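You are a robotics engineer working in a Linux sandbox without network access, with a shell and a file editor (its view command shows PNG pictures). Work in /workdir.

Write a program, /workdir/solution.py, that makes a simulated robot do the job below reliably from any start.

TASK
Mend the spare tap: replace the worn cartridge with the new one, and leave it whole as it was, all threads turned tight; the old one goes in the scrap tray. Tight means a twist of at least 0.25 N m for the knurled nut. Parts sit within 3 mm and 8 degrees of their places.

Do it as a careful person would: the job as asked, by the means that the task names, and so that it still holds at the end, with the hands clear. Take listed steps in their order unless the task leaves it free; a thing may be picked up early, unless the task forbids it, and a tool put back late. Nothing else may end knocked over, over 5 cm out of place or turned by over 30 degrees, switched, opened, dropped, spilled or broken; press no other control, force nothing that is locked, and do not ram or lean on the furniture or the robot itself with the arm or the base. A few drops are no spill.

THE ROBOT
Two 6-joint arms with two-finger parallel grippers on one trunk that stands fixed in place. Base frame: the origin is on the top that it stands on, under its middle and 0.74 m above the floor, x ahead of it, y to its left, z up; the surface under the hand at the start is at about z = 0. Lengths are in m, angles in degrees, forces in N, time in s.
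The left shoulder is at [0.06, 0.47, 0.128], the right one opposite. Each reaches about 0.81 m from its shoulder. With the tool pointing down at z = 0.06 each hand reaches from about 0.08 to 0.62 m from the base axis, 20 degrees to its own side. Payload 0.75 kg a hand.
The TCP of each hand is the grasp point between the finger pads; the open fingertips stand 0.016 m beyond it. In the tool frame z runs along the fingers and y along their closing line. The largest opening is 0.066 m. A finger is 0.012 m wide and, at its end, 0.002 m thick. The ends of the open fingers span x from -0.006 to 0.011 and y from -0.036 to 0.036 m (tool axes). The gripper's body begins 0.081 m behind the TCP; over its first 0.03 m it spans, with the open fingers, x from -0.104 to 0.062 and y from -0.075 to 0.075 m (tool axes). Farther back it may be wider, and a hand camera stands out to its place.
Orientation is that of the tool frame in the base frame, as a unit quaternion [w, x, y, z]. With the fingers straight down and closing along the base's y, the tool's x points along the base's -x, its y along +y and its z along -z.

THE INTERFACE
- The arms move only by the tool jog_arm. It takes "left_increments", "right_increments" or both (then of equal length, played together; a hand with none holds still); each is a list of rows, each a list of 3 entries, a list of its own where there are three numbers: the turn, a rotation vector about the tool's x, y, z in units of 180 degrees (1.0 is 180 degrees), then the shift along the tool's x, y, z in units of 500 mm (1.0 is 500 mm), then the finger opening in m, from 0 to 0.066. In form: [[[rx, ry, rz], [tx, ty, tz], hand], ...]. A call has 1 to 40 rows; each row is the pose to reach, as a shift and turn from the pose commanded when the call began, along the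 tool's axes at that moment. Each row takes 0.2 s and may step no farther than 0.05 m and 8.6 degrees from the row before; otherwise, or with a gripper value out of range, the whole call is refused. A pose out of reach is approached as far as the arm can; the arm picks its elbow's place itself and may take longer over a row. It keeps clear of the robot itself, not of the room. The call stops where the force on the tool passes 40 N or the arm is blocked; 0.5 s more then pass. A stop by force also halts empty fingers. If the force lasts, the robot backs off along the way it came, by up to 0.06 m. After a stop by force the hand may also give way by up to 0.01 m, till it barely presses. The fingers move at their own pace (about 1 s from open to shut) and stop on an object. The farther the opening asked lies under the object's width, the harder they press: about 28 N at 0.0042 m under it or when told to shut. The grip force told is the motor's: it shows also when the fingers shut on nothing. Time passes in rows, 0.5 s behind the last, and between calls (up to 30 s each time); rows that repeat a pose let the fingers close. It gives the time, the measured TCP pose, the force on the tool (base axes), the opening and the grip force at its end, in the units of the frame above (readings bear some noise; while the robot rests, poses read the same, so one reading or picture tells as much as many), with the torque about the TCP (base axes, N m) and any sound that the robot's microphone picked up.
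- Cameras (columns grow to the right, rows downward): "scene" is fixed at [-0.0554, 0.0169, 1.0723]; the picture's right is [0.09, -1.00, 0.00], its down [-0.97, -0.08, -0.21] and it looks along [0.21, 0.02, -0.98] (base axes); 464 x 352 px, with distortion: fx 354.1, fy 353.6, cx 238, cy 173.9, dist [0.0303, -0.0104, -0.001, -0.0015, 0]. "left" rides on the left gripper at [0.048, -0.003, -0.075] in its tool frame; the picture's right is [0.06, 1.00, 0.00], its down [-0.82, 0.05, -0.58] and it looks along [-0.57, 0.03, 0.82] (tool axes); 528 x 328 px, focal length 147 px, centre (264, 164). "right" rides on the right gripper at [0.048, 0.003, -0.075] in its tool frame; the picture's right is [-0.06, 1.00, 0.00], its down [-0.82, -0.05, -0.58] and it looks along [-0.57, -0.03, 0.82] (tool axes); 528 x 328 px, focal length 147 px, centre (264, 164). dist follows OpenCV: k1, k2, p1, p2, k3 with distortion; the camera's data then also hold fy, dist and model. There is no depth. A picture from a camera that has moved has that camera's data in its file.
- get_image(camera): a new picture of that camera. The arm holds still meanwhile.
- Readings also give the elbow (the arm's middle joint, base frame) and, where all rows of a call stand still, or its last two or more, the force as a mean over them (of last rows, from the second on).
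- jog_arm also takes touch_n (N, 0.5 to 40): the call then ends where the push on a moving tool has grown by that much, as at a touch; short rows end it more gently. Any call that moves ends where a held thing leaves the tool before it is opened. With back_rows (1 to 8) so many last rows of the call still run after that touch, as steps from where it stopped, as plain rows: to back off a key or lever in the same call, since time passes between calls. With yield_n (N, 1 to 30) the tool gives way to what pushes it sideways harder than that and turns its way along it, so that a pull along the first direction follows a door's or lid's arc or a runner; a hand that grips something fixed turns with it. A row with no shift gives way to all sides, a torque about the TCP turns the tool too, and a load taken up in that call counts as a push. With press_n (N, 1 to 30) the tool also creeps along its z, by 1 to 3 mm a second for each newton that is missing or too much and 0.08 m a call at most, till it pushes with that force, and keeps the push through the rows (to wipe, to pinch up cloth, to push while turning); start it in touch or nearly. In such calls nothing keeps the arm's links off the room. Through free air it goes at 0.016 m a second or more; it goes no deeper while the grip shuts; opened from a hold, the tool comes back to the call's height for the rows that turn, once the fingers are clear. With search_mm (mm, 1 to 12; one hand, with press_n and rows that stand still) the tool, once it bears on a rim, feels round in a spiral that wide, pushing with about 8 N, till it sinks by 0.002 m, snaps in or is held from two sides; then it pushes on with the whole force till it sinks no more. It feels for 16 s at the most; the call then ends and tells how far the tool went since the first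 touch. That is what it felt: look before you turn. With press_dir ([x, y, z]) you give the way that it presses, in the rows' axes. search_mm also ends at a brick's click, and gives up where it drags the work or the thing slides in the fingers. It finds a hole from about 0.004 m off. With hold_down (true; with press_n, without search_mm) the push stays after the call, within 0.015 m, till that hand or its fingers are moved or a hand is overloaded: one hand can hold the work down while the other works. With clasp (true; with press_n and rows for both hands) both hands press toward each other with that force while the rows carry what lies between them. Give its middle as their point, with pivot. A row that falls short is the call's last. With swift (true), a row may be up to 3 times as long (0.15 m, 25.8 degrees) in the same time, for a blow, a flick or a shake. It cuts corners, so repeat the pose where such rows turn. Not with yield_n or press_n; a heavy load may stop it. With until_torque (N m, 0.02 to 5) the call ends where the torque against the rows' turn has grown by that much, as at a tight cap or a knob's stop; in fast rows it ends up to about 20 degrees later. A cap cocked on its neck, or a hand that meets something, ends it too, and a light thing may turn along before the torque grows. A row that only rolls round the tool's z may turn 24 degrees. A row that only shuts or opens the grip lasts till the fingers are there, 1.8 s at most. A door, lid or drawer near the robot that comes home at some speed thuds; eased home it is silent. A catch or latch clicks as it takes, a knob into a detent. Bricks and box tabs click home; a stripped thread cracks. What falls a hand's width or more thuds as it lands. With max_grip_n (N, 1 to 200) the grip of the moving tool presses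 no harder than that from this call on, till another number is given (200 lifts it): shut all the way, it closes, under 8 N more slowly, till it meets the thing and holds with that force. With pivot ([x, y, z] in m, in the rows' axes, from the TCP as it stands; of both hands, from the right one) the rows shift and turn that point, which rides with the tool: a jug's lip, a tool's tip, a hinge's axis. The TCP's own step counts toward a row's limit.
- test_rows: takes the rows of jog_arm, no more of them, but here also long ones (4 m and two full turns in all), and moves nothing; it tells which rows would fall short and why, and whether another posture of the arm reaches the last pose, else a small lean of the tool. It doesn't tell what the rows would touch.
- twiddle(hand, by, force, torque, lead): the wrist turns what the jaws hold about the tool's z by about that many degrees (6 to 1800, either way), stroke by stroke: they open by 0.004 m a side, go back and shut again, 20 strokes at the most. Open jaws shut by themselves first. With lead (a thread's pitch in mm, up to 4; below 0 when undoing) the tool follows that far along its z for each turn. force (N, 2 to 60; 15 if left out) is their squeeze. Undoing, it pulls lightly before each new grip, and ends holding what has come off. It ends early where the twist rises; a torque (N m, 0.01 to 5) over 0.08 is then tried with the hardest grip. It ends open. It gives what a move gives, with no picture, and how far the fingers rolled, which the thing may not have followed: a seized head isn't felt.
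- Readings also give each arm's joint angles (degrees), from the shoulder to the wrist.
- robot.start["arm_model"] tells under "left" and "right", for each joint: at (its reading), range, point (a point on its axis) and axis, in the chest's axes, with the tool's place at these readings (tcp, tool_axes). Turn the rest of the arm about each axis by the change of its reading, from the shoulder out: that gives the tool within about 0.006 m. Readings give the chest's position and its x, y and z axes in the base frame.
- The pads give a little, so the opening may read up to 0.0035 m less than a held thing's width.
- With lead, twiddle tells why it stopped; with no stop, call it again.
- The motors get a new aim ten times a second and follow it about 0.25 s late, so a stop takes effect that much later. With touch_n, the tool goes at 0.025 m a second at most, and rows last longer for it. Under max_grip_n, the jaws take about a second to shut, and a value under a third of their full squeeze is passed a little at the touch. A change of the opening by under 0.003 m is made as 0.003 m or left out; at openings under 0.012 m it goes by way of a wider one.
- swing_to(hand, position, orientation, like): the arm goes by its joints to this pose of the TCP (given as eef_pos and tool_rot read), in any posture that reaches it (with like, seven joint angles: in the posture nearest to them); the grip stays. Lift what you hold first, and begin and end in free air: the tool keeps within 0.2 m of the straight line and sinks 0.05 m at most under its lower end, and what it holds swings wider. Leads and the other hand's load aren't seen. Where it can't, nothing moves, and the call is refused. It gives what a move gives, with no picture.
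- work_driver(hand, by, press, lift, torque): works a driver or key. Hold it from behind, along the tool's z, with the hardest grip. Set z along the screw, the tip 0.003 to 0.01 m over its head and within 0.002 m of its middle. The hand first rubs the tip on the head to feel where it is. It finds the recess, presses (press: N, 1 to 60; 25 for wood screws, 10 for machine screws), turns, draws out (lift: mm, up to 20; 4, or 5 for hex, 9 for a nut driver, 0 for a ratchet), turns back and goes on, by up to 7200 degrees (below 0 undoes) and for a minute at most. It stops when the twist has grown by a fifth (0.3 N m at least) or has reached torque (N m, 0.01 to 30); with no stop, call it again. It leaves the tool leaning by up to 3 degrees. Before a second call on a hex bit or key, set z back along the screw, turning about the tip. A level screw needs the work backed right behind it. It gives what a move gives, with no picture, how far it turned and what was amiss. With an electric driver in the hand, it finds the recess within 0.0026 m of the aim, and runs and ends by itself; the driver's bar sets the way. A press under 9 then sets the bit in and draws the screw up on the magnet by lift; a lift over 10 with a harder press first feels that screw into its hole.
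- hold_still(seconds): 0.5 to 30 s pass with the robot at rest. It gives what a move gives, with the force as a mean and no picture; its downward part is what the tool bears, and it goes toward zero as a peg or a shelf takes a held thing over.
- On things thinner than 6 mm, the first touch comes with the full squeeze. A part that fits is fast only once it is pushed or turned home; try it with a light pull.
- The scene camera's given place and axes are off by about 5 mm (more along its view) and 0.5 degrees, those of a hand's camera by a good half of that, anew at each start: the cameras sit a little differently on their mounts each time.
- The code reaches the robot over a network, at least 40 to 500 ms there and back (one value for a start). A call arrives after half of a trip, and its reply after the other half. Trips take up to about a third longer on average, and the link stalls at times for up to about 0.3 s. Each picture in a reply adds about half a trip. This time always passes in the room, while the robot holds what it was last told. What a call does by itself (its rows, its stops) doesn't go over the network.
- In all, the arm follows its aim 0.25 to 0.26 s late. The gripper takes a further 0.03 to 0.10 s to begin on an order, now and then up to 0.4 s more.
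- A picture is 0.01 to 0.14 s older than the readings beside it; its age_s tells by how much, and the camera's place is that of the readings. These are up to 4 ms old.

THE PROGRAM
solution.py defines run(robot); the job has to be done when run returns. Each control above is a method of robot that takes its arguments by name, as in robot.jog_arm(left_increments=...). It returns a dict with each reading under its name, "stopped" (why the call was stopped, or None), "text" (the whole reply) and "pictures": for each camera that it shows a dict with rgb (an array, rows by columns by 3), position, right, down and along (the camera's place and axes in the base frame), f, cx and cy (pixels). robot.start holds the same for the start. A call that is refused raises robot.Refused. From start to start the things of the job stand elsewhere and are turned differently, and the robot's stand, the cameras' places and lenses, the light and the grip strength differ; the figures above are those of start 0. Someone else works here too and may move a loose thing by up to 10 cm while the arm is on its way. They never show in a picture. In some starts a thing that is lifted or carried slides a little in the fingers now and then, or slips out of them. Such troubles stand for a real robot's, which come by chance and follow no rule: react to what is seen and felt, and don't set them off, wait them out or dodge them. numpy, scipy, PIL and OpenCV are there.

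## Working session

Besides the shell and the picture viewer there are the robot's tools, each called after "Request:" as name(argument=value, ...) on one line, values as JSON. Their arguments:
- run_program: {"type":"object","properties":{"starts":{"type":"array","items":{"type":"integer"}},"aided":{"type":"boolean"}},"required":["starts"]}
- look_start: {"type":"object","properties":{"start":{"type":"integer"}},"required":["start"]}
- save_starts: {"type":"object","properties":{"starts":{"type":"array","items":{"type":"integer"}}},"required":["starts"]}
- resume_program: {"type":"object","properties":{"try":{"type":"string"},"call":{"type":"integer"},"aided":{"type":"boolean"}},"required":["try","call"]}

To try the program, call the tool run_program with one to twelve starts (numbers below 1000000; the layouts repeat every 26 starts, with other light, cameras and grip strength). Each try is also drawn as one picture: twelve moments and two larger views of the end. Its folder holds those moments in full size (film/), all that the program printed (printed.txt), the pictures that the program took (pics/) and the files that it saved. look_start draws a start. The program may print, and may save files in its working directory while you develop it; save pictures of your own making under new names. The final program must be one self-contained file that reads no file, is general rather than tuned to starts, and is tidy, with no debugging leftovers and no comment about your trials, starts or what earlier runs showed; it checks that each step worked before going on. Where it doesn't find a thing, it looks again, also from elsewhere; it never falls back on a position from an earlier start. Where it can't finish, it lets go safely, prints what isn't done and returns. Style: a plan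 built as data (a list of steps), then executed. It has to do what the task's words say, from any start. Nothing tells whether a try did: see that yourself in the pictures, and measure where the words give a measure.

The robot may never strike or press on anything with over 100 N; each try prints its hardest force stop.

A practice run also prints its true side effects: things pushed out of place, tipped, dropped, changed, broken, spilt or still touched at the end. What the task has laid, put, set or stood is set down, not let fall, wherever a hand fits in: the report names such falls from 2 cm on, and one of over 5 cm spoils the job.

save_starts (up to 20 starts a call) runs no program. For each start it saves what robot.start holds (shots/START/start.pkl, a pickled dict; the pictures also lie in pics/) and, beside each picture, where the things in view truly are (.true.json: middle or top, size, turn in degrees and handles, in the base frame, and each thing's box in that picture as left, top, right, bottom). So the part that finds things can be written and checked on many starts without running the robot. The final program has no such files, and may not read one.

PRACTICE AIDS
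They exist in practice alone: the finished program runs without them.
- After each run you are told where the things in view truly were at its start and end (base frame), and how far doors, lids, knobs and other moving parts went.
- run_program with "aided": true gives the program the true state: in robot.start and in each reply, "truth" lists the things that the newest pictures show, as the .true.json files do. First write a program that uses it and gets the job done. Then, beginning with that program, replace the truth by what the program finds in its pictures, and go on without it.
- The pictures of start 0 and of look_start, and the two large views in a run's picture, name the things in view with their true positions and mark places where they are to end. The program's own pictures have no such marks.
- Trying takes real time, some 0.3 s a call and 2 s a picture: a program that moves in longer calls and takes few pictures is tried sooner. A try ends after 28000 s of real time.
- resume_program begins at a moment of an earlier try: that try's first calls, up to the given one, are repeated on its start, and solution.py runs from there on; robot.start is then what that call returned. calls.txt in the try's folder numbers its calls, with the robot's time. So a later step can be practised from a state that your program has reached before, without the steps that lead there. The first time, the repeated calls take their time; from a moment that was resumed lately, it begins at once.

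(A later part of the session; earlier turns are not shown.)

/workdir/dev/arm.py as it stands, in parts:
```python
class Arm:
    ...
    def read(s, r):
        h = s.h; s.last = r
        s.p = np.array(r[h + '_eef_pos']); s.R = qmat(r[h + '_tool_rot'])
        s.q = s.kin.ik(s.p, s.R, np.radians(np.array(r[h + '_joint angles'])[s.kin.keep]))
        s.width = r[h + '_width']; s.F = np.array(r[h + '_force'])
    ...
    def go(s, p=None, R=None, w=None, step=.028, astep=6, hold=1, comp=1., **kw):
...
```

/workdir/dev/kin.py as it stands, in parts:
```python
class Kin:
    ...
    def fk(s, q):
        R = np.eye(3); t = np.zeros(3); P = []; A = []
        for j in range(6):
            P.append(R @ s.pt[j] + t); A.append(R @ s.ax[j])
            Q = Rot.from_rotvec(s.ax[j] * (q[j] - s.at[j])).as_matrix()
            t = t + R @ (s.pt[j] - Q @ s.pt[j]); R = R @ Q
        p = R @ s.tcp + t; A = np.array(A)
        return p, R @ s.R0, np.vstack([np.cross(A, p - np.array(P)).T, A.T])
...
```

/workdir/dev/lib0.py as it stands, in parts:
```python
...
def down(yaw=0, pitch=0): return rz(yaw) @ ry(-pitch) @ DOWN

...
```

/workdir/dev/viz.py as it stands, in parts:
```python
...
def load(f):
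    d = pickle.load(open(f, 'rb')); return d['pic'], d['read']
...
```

View /workdir/tmp/a.png

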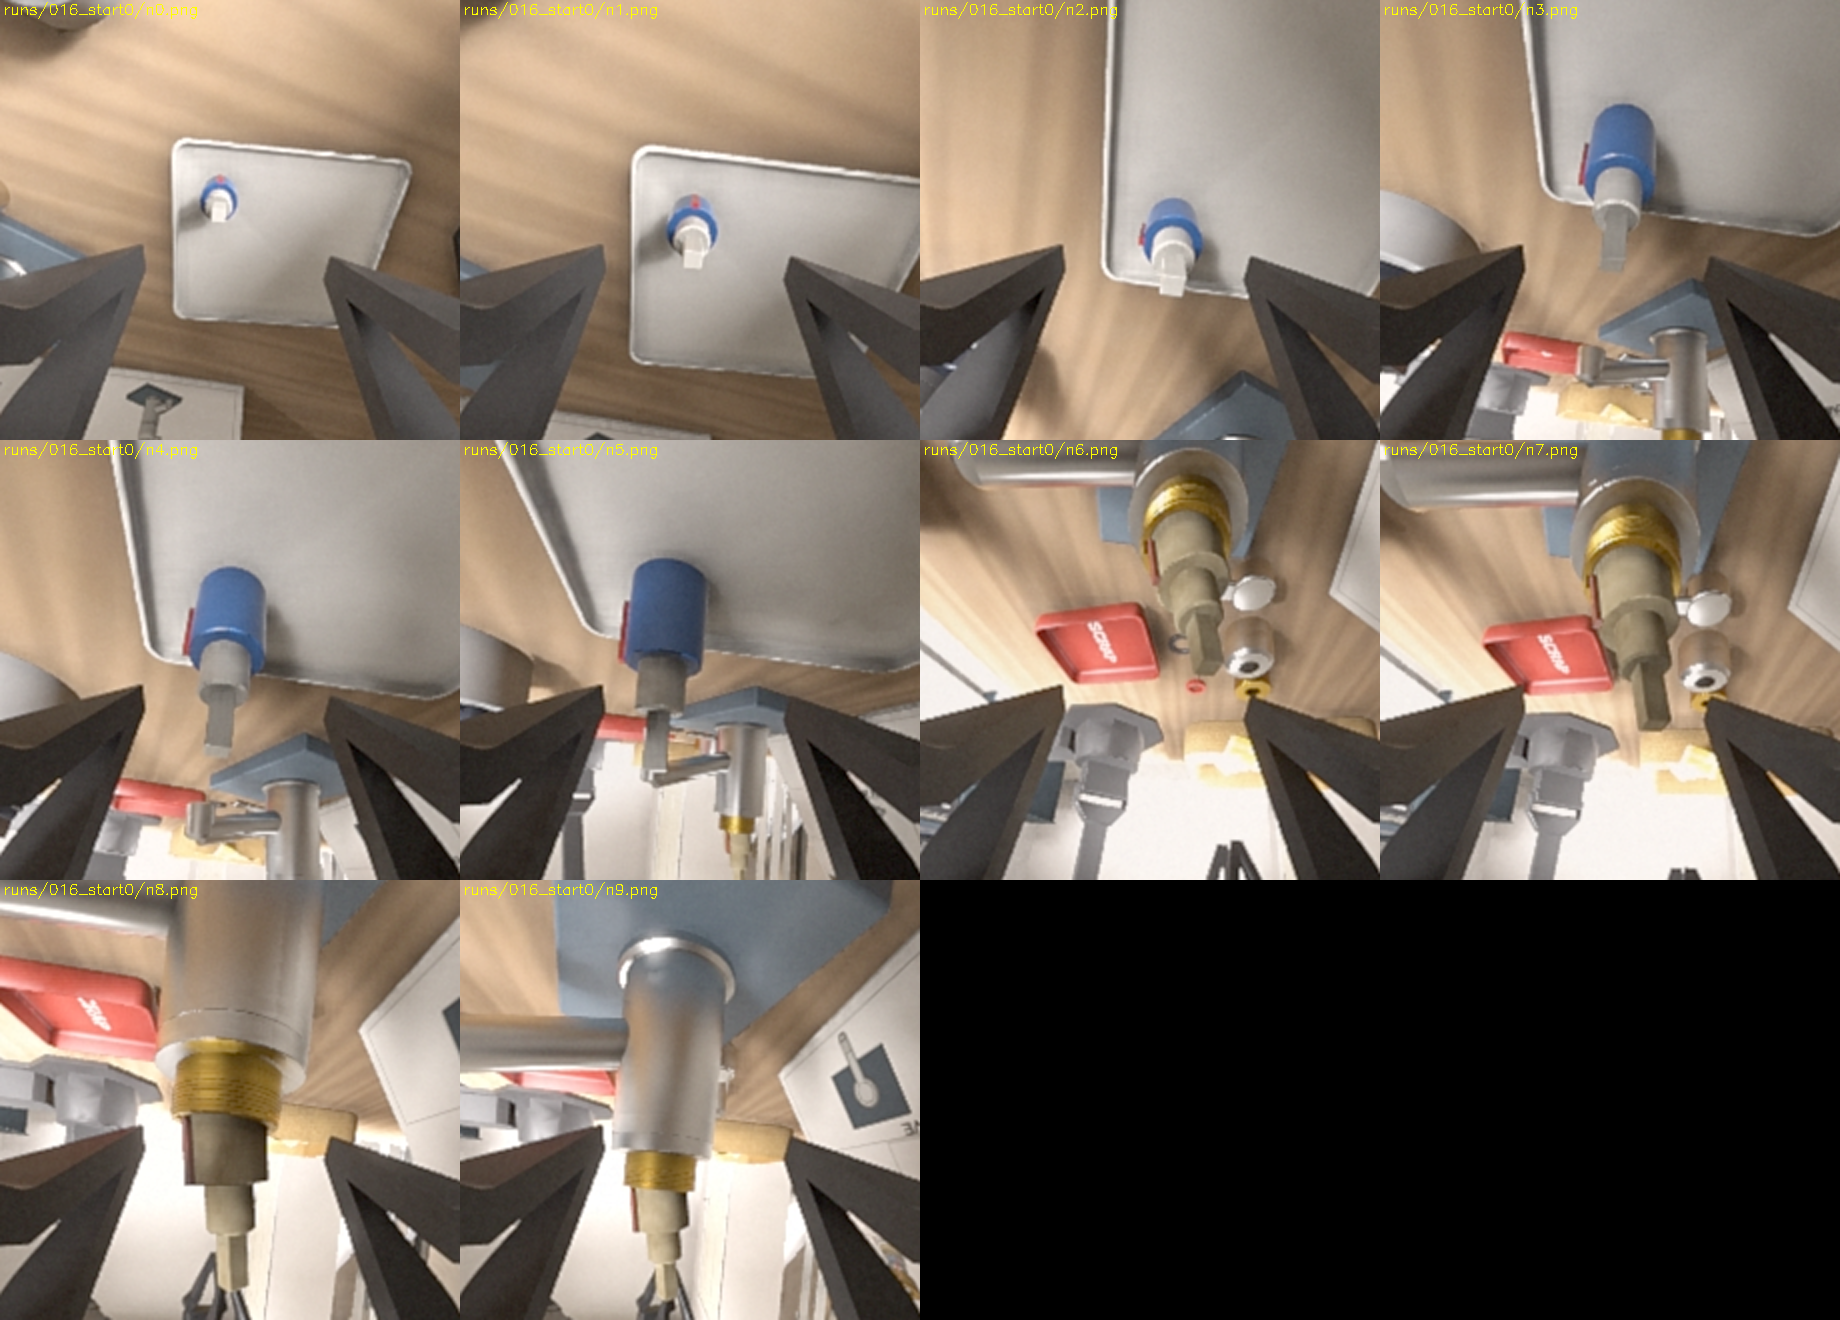

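```bash
cd /workdir && cat > tmp/k3.py <<'E'
import pickle, numpy as np, sys
np.set_printoptions(precision=2,suppress=True,linewidth=220,floatmode='fixed',sign=' ')
L=pickle.load(open(f'runs/011_start{sys.argv[1]}/log.pkl','rb'))
q0=L[0][5]; pq=q0; pc=L[0][6]
for tag,cp,cR,p,R,q,qc,F,t in L[:int(sys.argv[2])]:
    print('%-6s'%tag,'dcmd',np.degrees(qc-pc)[:5],'dq',np.degrees(q-pq)[:5],'lag',np.degrees(qc-q),'F',F); pq=q; pc=qc
E
python tmp/k3.py 0 80
```

```text
z      dcmd [ 0.00  0.00  0.00  0.00  0.00] dq [ 0.00  0.00  0.00  0.00  0.00] lag [-0.02 -0.95 -0.16 -0.04  0.02  0.11] F [ 1.00  3.30  2.00]
hold   dcmd [ 0.00 -0.00  0.00  0.00 -0.00] dq [-0.01 -0.03  0.08 -0.00 -0.06] lag [-0.01 -0.92 -0.24 -0.04  0.08  0.11] F [ 1.50  3.60  1.60]
z      dcmd [-0.00 -0.12  0.97 -0.00 -0.84] dq [ 0.02 -0.07  1.14 -0.03 -0.95] lag [-0.03 -0.97 -0.41 -0.01  0.19 -0.02] F [ 2.10  4.60  1.10]
hold   dcmd [ 0.00 -0.00  0.00  0.00 -0.00] dq [ 0.02  0.03  0.05 -0.03  0.03] lag [-0.05 -1.00 -0.47  0.03  0.16  0.08] F [ 2.10  3.70  1.70]
z      dcmd [-0.00 -0.11  0.94 -0.00 -0.83] dq [-0.04 -0.06  0.49  0.06 -0.65] lag [-0.01 -1.05 -0.02 -0.04 -0.02  0.12] F [ 1.50  4.20  2.00]
hold   dcmd [-0.00 -0.00  0.00 -0.00 -0.00] dq [ 0.01  0.07 -0.07 -0.03  0.11] lag [-0.01 -1.11  0.04 -0.00 -0.13  0.11] F [ 2.50  4.10  2.30]
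z      dcmd [-0.00 -0.09  0.91 -0.00 -0.82] dq [ 0.02 -0.04  1.10 -0.03 -0.95] lag [-0.03 -1.17 -0.14  0.03  0.00 -0.02] F [ 2.00  4.10  2.40]
hold   dcmd [-0.00 -0.00  0.00 -0.00 -0.00] dq [ 0.00 -0.06  0.11  0.00 -0.05] lag [-0.03 -1.11 -0.24  0.03  0.05 -0.02] F [ 2.00  5.20  1.70]
z      dcmd [ 0.00  0.09 -0.91  0.00  0.82] dq [-0.04 -0.01 -0.17  0.12  0.57] lag [ 0.01 -1.01 -0.99 -0.10  0.30  0.01] F [-1.30 -3.20 -2.10]
hold   dcmd [ 0.00 -0.00  0.00  0.00 -0.00] dq [ 0.00  0.09 -0.32  0.00  0.23] lag [ 0.00 -1.10 -0.67 -0.10  0.07  0.01] F [-1.50 -2.90 -2.50]
z      dcmd [ 0.00  0.11 -0.94  0.00  0.83] dq [ 0.01 -0.17 -0.03 -0.03  0.31] lag [-0.01 -0.83 -1.58 -0.06  0.59 -0.00] F [-0.70 -1.40 -2.70]
hold   dcmd [ 0.00  0.00 -0.00 -0.00  0.00] dq [-0.01 -0.06 -0.00  0.03 -0.05] lag [-0.00 -0.76 -1.57 -0.10  0.64  0.00] F [-0.70 -1.80 -3.10]
z      dcmd [ 0.00  0.12 -0.97  0.00  0.84] dq [ 0.04  0.07 -1.13 -0.08  0.92] lag [-0.04 -0.71 -1.41 -0.02  0.56  0.09] F [-1.30 -2.90 -1.80]
hold   dcmd [-0.00 -0.00  0.00 -0.00 -0.00] dq [-0.02  0.06 -0.25  0.00  0.19] lag [-0.02 -0.77 -1.16 -0.02  0.37 -0.01] F [-1.20 -3.20 -2.60]
z      dcmd [ 0.00  0.14 -0.99  0.00  0.85] dq [ 0.04 -0.05 -1.04 -0.05  0.84] lag [-0.06 -0.58 -1.12  0.03  0.39  0.07] F [-2.30 -3.90 -3.40]
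hold   dcmd [-0.00  0.00 -0.00 -0.00  0.00] dq [ 0.01  0.03 -0.11  0.00  0.08] lag [-0.06 -0.61 -1.01  0.03  0.31  0.07] F [-1.60 -3.00 -2.00]
z      dcmd [ 0.00  0.16 -1.02  0.00  0.87] dq [-0.02  0.06 -0.96  0.03  0.79] lag [-0.04 -0.51 -1.07 -0.00  0.38  0.09] F [-2.60 -4.50 -2.30]
hold   dcmd [ 0.00  0.00 -0.00  0.00  0.00] dq [-0.01 -0.03 -0.01  0.03 -0.07] lag [-0.02 -0.48 -1.06 -0.04  0.45  0.10] F [-1.10 -4.00 -1.60]
z      dcmd [ 0.00  0.18 -1.06  0.00  0.88] dq [-0.01  0.01 -0.88  0.00  0.87] lag [-0.02 -0.31 -1.24 -0.04  0.46  0.11] F [-2.10 -5.00 -3.20]
hold   dcmd [-0.00  0.00 -0.00 -0.00  0.00] dq [ 0.01  0.04 -0.11  0.00  0.08] lag [-0.02 -0.34 -1.13 -0.04  0.38  0.10] F [-1.50 -4.20 -2.60]
z      dcmd [-0.00 -0.18  1.06 -0.00 -0.88] dq [ 0.01 -0.05  0.14  0.02 -0.56] lag [-0.03 -0.47 -0.21 -0.06  0.06  0.09] F [ 0.90  2.80  1.30]
hold   dcmd [-0.00 -0.00  0.00 -0.00 -0.00] dq [ 0.01  0.09 -0.08 -0.03  0.10] lag [-0.04 -0.55 -0.13 -0.03 -0.04  0.08] F [ 0.50  0.40  1.80]
z      dcmd [-0.00 -0.16  1.02 -0.00 -0.87] dq [-0.03 -0.09  1.43  0.08 -1.20] lag [-0.01 -0.62 -0.54 -0.10  0.30  0.10] F [ 1.00  2.30  1.30]
hold   dcmd [ 0.00 -0.00  0.00  0.00 -0.00] dq [-0.00 -0.00  0.02 -0.00 -0.02] lag [-0.01 -0.62 -0.56 -0.10  0.32  0.10] F [ 0.80 -0.10 -0.10]
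z      dcmd [-0.00 -0.14  0.99 -0.00 -0.85] dq [-0.00  0.00  0.69 -0.00 -0.69] lag [-0.01 -0.77 -0.26 -0.10  0.15  0.10] F [ 1.80  4.00  1.80]
hold   dcmd [ 0.00 -0.00  0.00  0.00 -0.00] dq [-0.01 -0.03  0.08 -0.00 -0.06] lag [-0.01 -0.74 -0.34 -0.10  0.21  0.11] F [ 1.10  2.90  1.00]
z      dcmd [-0.00 -0.12  0.97 -0.00 -0.84] dq [-0.01  0.08  0.52 -0.00 -0.60] lag [ 0.01 -0.95  0.11 -0.10 -0.03  0.12] F [ 1.80  3.40  1.60]
hold   dcmd [-0.00 -0.00  0.00 -0.00 -0.00] dq [ 0.01  0.03  0.06 -0.03  0.03] lag [-0.01 -0.97  0.05 -0.07 -0.06  0.11] F [ 1.90  4.50  2.50]
z      dcmd [-0.00 -0.11  0.94 -0.00 -0.83] dq [ 0.04 -0.10  1.20 -0.03 -0.99] lag [-0.04 -0.98 -0.21 -0.04  0.10  0.08] F [ 2.20  5.30  1.40]
hold   dcmd [ 0.00 -0.00  0.00  0.00 -0.00] dq [-0.00 -0.03  0.08 -0.00 -0.05] lag [-0.04 -0.95 -0.29 -0.04  0.15  0.09] F [ 1.70  3.60  0.90]
z      dcmd [-0.00 -0.09  0.91 -0.00 -0.82] dq [-0.06  0.04  0.78  0.08 -0.68] lag [ 0.02 -1.08 -0.16 -0.12  0.01  0.03] F [ 1.80  4.10  1.80]
hold   dcmd [-0.00 -0.00  0.00 -0.00 -0.00] dq [ 0.02  0.06 -0.05 -0.03  0.10] lag [ 0.00 -1.14 -0.11 -0.08 -0.09  0.01] F [ 2.70  4.30  2.70]
z      dcmd [ 0.00  0.09 -0.91  0.00  0.82] dq [-0.01  0.00 -0.13  0.01  0.49] lag [ 0.01 -1.05 -0.89 -0.10  0.24  0.02] F [-1.10 -2.90 -3.40]
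hold   dcmd [ 0.00  0.00 -0.00  0.00  0.00] dq [ 0.01 -0.00 -0.07 -0.00  0.08] lag [-0.00 -1.05 -0.82 -0.09  0.16  0.12] F [-1.10 -1.90 -1.20]
z      dcmd [ 0.00  0.11 -0.94  0.00  0.83] dq [ 0.01 -0.04 -0.76  0.00  0.80] lag [-0.01 -0.90 -0.99 -0.09  0.19  0.11] F [-0.70 -3.90 -3.00]
hold   dcmd [-0.00  0.00 -0.00 -0.00  0.00] dq [ 0.00  0.01 -0.09  0.00  0.08] lag [-0.01 -0.91 -0.90 -0.09  0.11  0.11] F [-0.60 -1.30 -1.30]
z      dcmd [-0.00  0.12 -0.97  0.00  0.84] dq [ 0.01 -0.00 -0.53  0.00  0.54] lag [-0.03 -0.78 -1.34 -0.10  0.42  0.09] F [-1.40 -3.20 -3.40]
hold   dcmd [ 0.00 -0.00  0.00  0.00 -0.00] dq [ 0.00  0.03 -0.15  0.00  0.12] lag [-0.03 -0.82 -1.19 -0.10  0.30  0.09] F [-0.60 -3.30 -2.80]
z      dcmd [-0.00  0.14 -0.99  0.00  0.85] dq [ 0.02 -0.08 -1.09 -0.04  0.91] lag [-0.06 -0.59 -1.10 -0.05  0.24  0.07] F [-1.50 -3.70 -3.30]
hold   dcmd [ 0.00  0.00 -0.00  0.00  0.00] dq [-0.01 -0.06  0.04  0.03 -0.09] lag [-0.05 -0.53 -1.14 -0.08  0.33  0.07] F [-2.80 -3.60 -2.20]
rand   dcmd [ 0.02  1.46 -2.70  0.00  1.25] dq [-0.02  1.02 -2.61 -0.01  1.23] lag [-0.01 -0.09 -1.23 -0.07  0.34  0.11] F [-2.80 -5.10 -2.60]
hold   dcmd [-0.00  0.00 -0.00 -0.00  0.00] dq [ 0.00  0.09 -0.18  0.00  0.09] lag [-0.01 -0.18 -1.05 -0.07  0.25  0.11] F [-2.90 -5.40 -2.40]
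rand   dcmd [ 0.55 -1.18  2.01 -0.00 -0.83] dq [ 0.42 -0.02  1.07  0.02 -0.68] lag [ 0.12 -1.34 -0.10 -0.09  0.10  0.23] F [ 2.50  4.70  2.40]
hold   dcmd [-0.00 -0.00  0.00 -0.00 -0.00] dq [ 0.02  0.06 -0.05 -0.03  0.10] lag [ 0.10 -1.40 -0.05 -0.06 -0.00  0.22] F [ 2.40  5.10  1.90]
rand   dcmd [-0.04  0.29 -0.62  0.00  0.33] dq [ 0.01 -0.03  0.05  0.00 -0.02] lag [ 0.06 -1.08 -0.72 -0.06  0.35  0.06] F [-0.60 -0.10 -1.10]
hold   dcmd [-0.00  0.00 -0.00 -0.00  0.00] dq [ 0.00  0.01 -0.05  0.00  0.04] lag [ 0.06 -1.08 -0.67 -0.06  0.31  0.06] F [-0.50  0.20  0.50]
rand   dcmd [-0.63 -0.39  0.72 -0.00 -0.33] dq [-0.42 -0.20  0.58 -0.01 -0.37] lag [-0.15 -1.26 -0.53 -0.05  0.35 -0.15] F [ 2.10  6.30  2.30]
hold   dcmd [ 0.00  0.00 -0.00 -0.00  0.00] dq [-0.01 -0.05  0.07 -0.00 -0.03] lag [-0.14 -1.22 -0.61 -0.05  0.38 -0.14] F [ 2.60  5.00  2.40]
rand   dcmd [ 0.54 -0.95  2.37 -0.00 -1.42] dq [ 0.23 -0.65  2.29  0.13 -1.25] lag [ 0.16 -1.52 -0.52 -0.18  0.20  0.27] F [ 3.40  6.80  1.70]
hold   dcmd [-0.00 -0.00  0.00  0.00 -0.00] dq [ 0.00 -0.06  0.11  0.00 -0.05] lag [ 0.16 -1.46 -0.63 -0.18  0.25  0.27] F [ 3.10  5.90  2.90]
rand   dcmd [-0.64  0.96 -1.90  0.00  0.94] dq [-0.20  0.02 -0.99 -0.16  0.69] lag [-0.28 -0.52 -1.54 -0.02  0.50 -0.16] F [-1.40 -2.80 -2.20]
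hold   dcmd [-0.00 -0.00  0.00 -0.00 -0.00] dq [-0.05 -0.04 -0.07  0.03  0.00] lag [-0.24 -0.48 -1.47 -0.05  0.50 -0.11] F [-0.90 -2.70 -2.40]
rand   dcmd [ 0.64 -1.01  1.42  0.00 -0.40] dq [ 0.33  0.07 -0.10 -0.02  0.13] lag [ 0.08 -1.56  0.04 -0.03 -0.03  0.20] F [ 3.00  5.40  3.10]
hold   dcmd [-0.00  0.00 -0.00 -0.00  0.00] dq [ 0.01 -0.03  0.05  0.00 -0.02] lag [ 0.07 -1.53 -0.01 -0.03 -0.01  0.20] F [ 2.00  4.00  1.30]
rand   dcmd [-0.16  1.77 -3.38  0.00  1.61] dq [ 0.02  0.37 -2.23  0.05  1.28] lag [-0.11 -0.13 -1.16 -0.08  0.31  0.01] F [-2.60 -5.80 -4.10]
hold   dcmd [-0.00  0.00 -0.00  0.00  0.00] dq [-0.01  0.08 -0.16 -0.00  0.08] lag [-0.09 -0.20 -1.00 -0.08  0.23  0.02] F [-2.30 -5.30 -2.20]
rand   dcmd [ 1.00 -5.05  8.64 -0.00 -3.59] dq [ 0.80 -3.56  7.84  0.05 -3.56] lag [ 0.10 -1.69 -0.21 -0.13  0.20  0.22] F [ 2.50  6.10  1.90]
hold   dcmd [-0.00 -0.00  0.00 -0.00 -0.00] dq [ 0.00 -0.11  0.27  0.00 -0.16] lag [ 0.10 -1.58 -0.47 -0.13  0.35  0.21] F [ 3.30  5.60  2.10]
rand   dcmd [-1.11  4.15 -6.75  0.00  2.60] dq [-0.97  2.44 -5.33 -0.02  2.06] lag [-0.04  0.13 -1.89 -0.11  0.90 -0.04] F [-2.50 -5.10 -3.30]
hold   dcmd [-0.00  0.00 -0.00 -0.00  0.00] dq [ 0.01  0.24 -0.39  0.00  0.16] lag [-0.06 -0.11 -1.50 -0.11  0.74 -0.05] F [-2.60 -5.30 -2.00]
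rand   dcmd [-1.93 -0.27  0.99 -0.00 -0.72] dq [-1.97  0.09  0.11 -0.07 -0.45] lag [-0.01 -0.47 -0.62 -0.04  0.47 -0.11] F [ 1.00  2.20  1.40]
hold   dcmd [-0.00 -0.00  0.00 -0.00 -0.00] dq [-0.00 -0.01  0.10 -0.00 -0.08] lag [-0.01 -0.46 -0.71 -0.04  0.55 -0.11] F [ 1.20  1.40  2.20]
rand   dcmd [ 1.17  1.42 -3.08  0.00  1.66] dq [ 1.15  0.98 -2.21  0.05  1.48] lag [ 0.01 -0.01 -1.58 -0.09  0.73  0.13] F [-3.20 -5.10 -2.50]
hold   dcmd [-0.00  0.00 -0.00 -0.00  0.00] dq [ 0.00  0.08 -0.15  0.00  0.07] lag [ 0.01 -0.10 -1.43 -0.09  0.66  0.12] F [-2.80 -6.20 -2.10]
rand   dcmd [ 0.42 -3.68  5.97 -0.00 -2.29] dq [ 0.29 -2.02  4.70  0.10 -1.81] lag [ 0.13 -1.75 -0.16 -0.20  0.18  0.24] F [ 2.90  5.90  2.20]
hold   dcmd [-0.00  0.00 -0.00  0.00  0.00] dq [ 0.03 -0.03  0.09 -0.03  0.05] lag [ 0.11 -1.72 -0.25 -0.16  0.12  0.22] F [ 3.10  6.30  1.60]
rand   dcmd [-0.06  1.62 -1.92  0.00  0.31] dq [ 0.03 -0.08 -0.47 -0.05 -0.07] lag [ 0.02 -0.03 -1.71 -0.11  0.50  0.13] F [-2.20 -4.70 -2.10]
hold   dcmd [-0.00  0.00 -0.00  0.00  0.00] dq [-0.03  0.02 -0.15  0.03  0.02] lag [ 0.05 -0.05 -1.56 -0.14  0.49  0.16] F [-1.70 -5.00 -1.60]
rand   dcmd [-0.02 -0.47  0.46 -0.00  0.02] dq [ 0.00  0.00 -0.06 -0.03  0.17] lag [ 0.03 -0.52 -1.04 -0.11  0.33  0.14] F [-1.20 -4.10 -2.60]
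hold   dcmd [-0.00  0.00 -0.00 -0.00  0.00] dq [ 0.01  0.05 -0.14  0.00  0.09] lag [ 0.02 -0.57 -0.90 -0.11  0.25  0.13] F [-1.90 -4.10 -2.40]
rand   dcmd [ 0.21  1.34 -1.93  0.00  0.59] dq [ 0.13  1.07 -1.85 -0.04  0.52] lag [ 0.10 -0.30 -0.98 -0.07  0.31  0.10] F [-2.70 -5.30 -3.30]
hold   dcmd [ 0.00  0.00 -0.00  0.00  0.00] dq [ 0.02  0.04 -0.13 -0.00  0.08] lag [ 0.08 -0.35 -0.86 -0.07  0.23  0.20] F [-3.00 -4.40 -3.20]
dither dcmd [-0.04  0.85 -1.83  0.00  0.98] dq [ 0.07  1.85 -2.53  0.01  1.04] lag [-0.03 -1.35 -0.15 -0.08  0.16  0.20] F [ 1.40  4.30  1.70]
dither dcmd [ 0.45 -0.65  1.51 -0.00 -0.86] dq [ 0.50 -0.64  1.56  0.06 -0.66] lag [-0.08 -1.36 -0.19 -0.15 -0.03 -0.31] F [ 2.30  6.40  2.30]
dither dcmd [-0.84 -0.55  0.05 -0.00  0.50] dq [-0.92 -0.85  0.16 -0.10  0.55] lag [ 0.00 -1.06 -0.31 -0.04 -0.08 -0.10] F [ 1.90  1.10  0.00]
dither dcmd [ 0.27 -0.53  1.55 -0.00 -1.02] dq [ 0.26 -0.39  1.34 -0.11 -0.97] lag [ 0.02 -1.20 -0.09  0.07 -0.12  0.16] F [ 0.70  4.70  1.80]
dither dcmd [ 0.21  0.99 -1.17  0.00  0.18] dq [ 0.21  0.90 -0.81  0.13  0.30] lag [ 0.01 -1.12 -0.45 -0.06 -0.25  0.02] F [ 1.40  1.70  0.60]
dither dcmd [ 0.38 -0.35  0.26  0.00  0.09] dq [ 0.47 -0.55  0.36 -0.00 -0.17] lag [-0.08 -0.92 -0.54 -0.06  0.01 -0.07] F [ 0.70  2.60  1.40]
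```

```bash
cd /workdir && cat > dev/e13.py <<'E'
def run(robot):
    h = 'right'; a = Arm(robot, h)
    a.go([.28, -.12, .26], down(0), comp=0); a.go([.29, -.1, .21], down(0), comp=0)
    qc = a.q.copy(); log = []
    def cmd(q1, tag, hold=0):
        nonlocal qc
        p0, R0, _ = a.kin.fk(qc); p, R, _ = a.kin.fk(q1)
        rows = [[list(Rot.from_matrix(R0.T @ R).as_rotvec() / math.pi), list(R0.T @ (p - p0) / .5), .066]] * (1 + hold)
        a.read(robot.jog_arm(**{h + '_increments': rows})); qc = q1.copy()
        log.append((tag, qc, a.q, a.F, np.array(a.last[h + '_ft_torque']), a.last['clock'], a.kin.fk(a.q)[2]))
    for j, st, n in ((4, .15, 5), (3, .15, 5), (0, .08, 5), (2, .25, 6), (1, .3, 6)):
        for d in [1] * n + [-1] * (2 * n) + [1] * n:
            q = qc.copy(); q[j] += np.radians(st * d); cmd(q, 'j%d' % j, 1)
    for k in range(3):
        q = qc.copy(); q[2] += np.radians(2.5 * (-1) ** k); cmd(q, 'step')
        for i in range(5): cmd(q, 'wait')
    pickle.dump(log, open('log.pkl', 'wb'))
E
cat dev/lib0.py dev/kin.py dev/arm.py dev/e13.py > solution.py
cat > tmp/k4.py <<'E'
import pickle, numpy as np, sys
np.set_printoptions(precision=2,suppress=True,linewidth=220,floatmode='fixed',sign=' ')
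L=pickle.load(open(sys.argv[1]+'/log.pkl','rb'))
q0=L[0][2]; c0=L[0][1]
for tag,qc,q,F,T,t,J in L:
    print('%-4s'%tag,'cmd',np.degrees(qc-c0)[:5],'q',np.degrees(q-q0)[:5],'tau',(J.T@np.r_[F,T])[:5])
E
```

```text
(no output)
```

Request:
run_program(starts=[0,5,12], aided=true)

```text
start 0: the program ran to its end; ended at 156 s after 128 calls; force stops 0; side effects: none; picture: runs/017_start0/film.png
truly, at the start (base frame, m): spare tap middle [0.225, -0.034, 0.067], turned -106.0 degrees; new cartridge middle [0.124, 0.138, 0.041], turned -79.0 degrees; mixer handle middle [0.224, -0.034, 0.177], turned -106.0 degrees; dome cover middle [0.254, -0.043, 0.139], turned -106.0 degrees; scrap tray top [0.131, -0.227, 0.004], turned -89.0 degrees; scrap tray middle [0.131, -0.227, 0.013], turned -89.0 degrees; leaflet middle [0.457, 0.027, 0.133], turned -86.0 degrees; parts tray middle [0.157, 0.206, 0.006], turned -79.0 degrees
truly, at the end (base frame, m): spare tap middle [0.225, -0.034, 0.067], turned -106.0 degrees; new cartridge middle [0.124, 0.138, 0.041], turned -79.0 degrees; mixer handle middle [0.224, -0.034, 0.177], turned -106.0 degrees; dome cover middle [0.254, -0.043, 0.139], turned -106.0 degrees; scrap tray top [0.131, -0.227, 0.004], turned -89.0 degrees; leaflet middle [0.457, 0.027, 0.133], turned -86.0 degrees; scrap tray middle [0.131, -0.227, 0.013], turned -89.0 degrees; parts tray middle [0.157, 0.206, 0.006], turned -79.0 degrees

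start 5: the program ran to its end; ended at 139 s after 128 calls; force stops 0; side effects: none; picture: runs/017_start5/film.png
truly, at the start (base frame, m): spare tap middle [0.201, 0.019, 0.067], turned -80.0 degrees; new cartridge middle [0.105, 0.187, 0.041], turned -99.0 degrees; mixer handle middle [0.2, 0.019, 0.177], turned -80.0 degrees; dome cover middle [0.23, 0.025, 0.139], turned -80.0 degrees; scrap tray top [0.123, -0.229, 0.004], turned -100.0 degrees; leaflet middle [0.429, 0.024, 0.133], turned -93.0 degrees; scrap tray middle [0.123, -0.229, 0.013], turned -100.0 degrees; parts tray middle [0.16, 0.239, 0.006], turned -99.0 degrees
truly, at the end (base frame, m): spare tap middle [0.201, 0.019, 0.067], turned -80.0 degrees; new cartridge middle [0.105, 0.187, 0.041], turned -99.0 degrees; mixer handle middle [0.2, 0.019, 0.177], turned -80.0 degrees; dome cover middle [0.23, 0.025, 0.139], turned -80.0 degrees; scrap tray top [0.123, -0.229, 0.004], turned -100.0 degrees; leaflet middle [0.429, 0.024, 0.133], turned -93.0 degrees; scrap tray middle [0.123, -0.229, 0.013], turned -100.0 degrees; parts tray middle [0.16, 0.239, 0.006], turned -99.0 degrees

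start 12: the program ran to its end; ended at 124 s after 128 calls; force stops 0; side effects: none; picture: runs/017_start12/film.png
truly, at the start (base frame, m): spare tap middle [0.142, -0.124, 0.067], turned -92.0 degrees; new cartridge middle [0.094, 0.108, 0.041], turned -105.0 degrees; mixer handle middle [0.141, -0.124, 0.177], turned -92.0 degrees; dome cover middle [0.172, -0.126, 0.139], turned -92.0 degrees; scrap tray top [0.174, -0.319, 0.004], turned -100.0 degrees; scrap tray middle [0.174, -0.319, 0.013], turned -100.0 degrees; napkin middle [0.373, -0.633, 0.027], its own corners [[0.411, -0.631, 0.006], [0.45, -0.694, 0.025], [0.287, -0.762, 0.007], [0.294, -0.514, 0.044]], 36% lying open; leaflet middle [0.457, -0.089, 0.133], turned -92.0 degrees; linen basket middle [0.37, -0.655, 0.033], turned -90.0 degrees
truly, at the end (base frame, m): spare tap middle [0.142, -0.124, 0.067], turned -92.0 degrees; new cartridge middle [0.094, 0.108, 0.041], turned -105.0 degrees; mixer handle middle [0.141, -0.124, 0.177], turned -92.0 degrees; dome cover middle [0.172, -0.126, 0.139], turned -92.0 degrees; scrap tray top [0.174, -0.319, 0.004], turned -100.0 degrees; leaflet middle [0.457, -0.089, 0.133], turned -92.0 degrees; scrap tray middle [0.174, -0.319, 0.013], turned -100.0 degrees; parts tray middle [0.154, 0.154, 0.006], turned -105.0 degrees
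```

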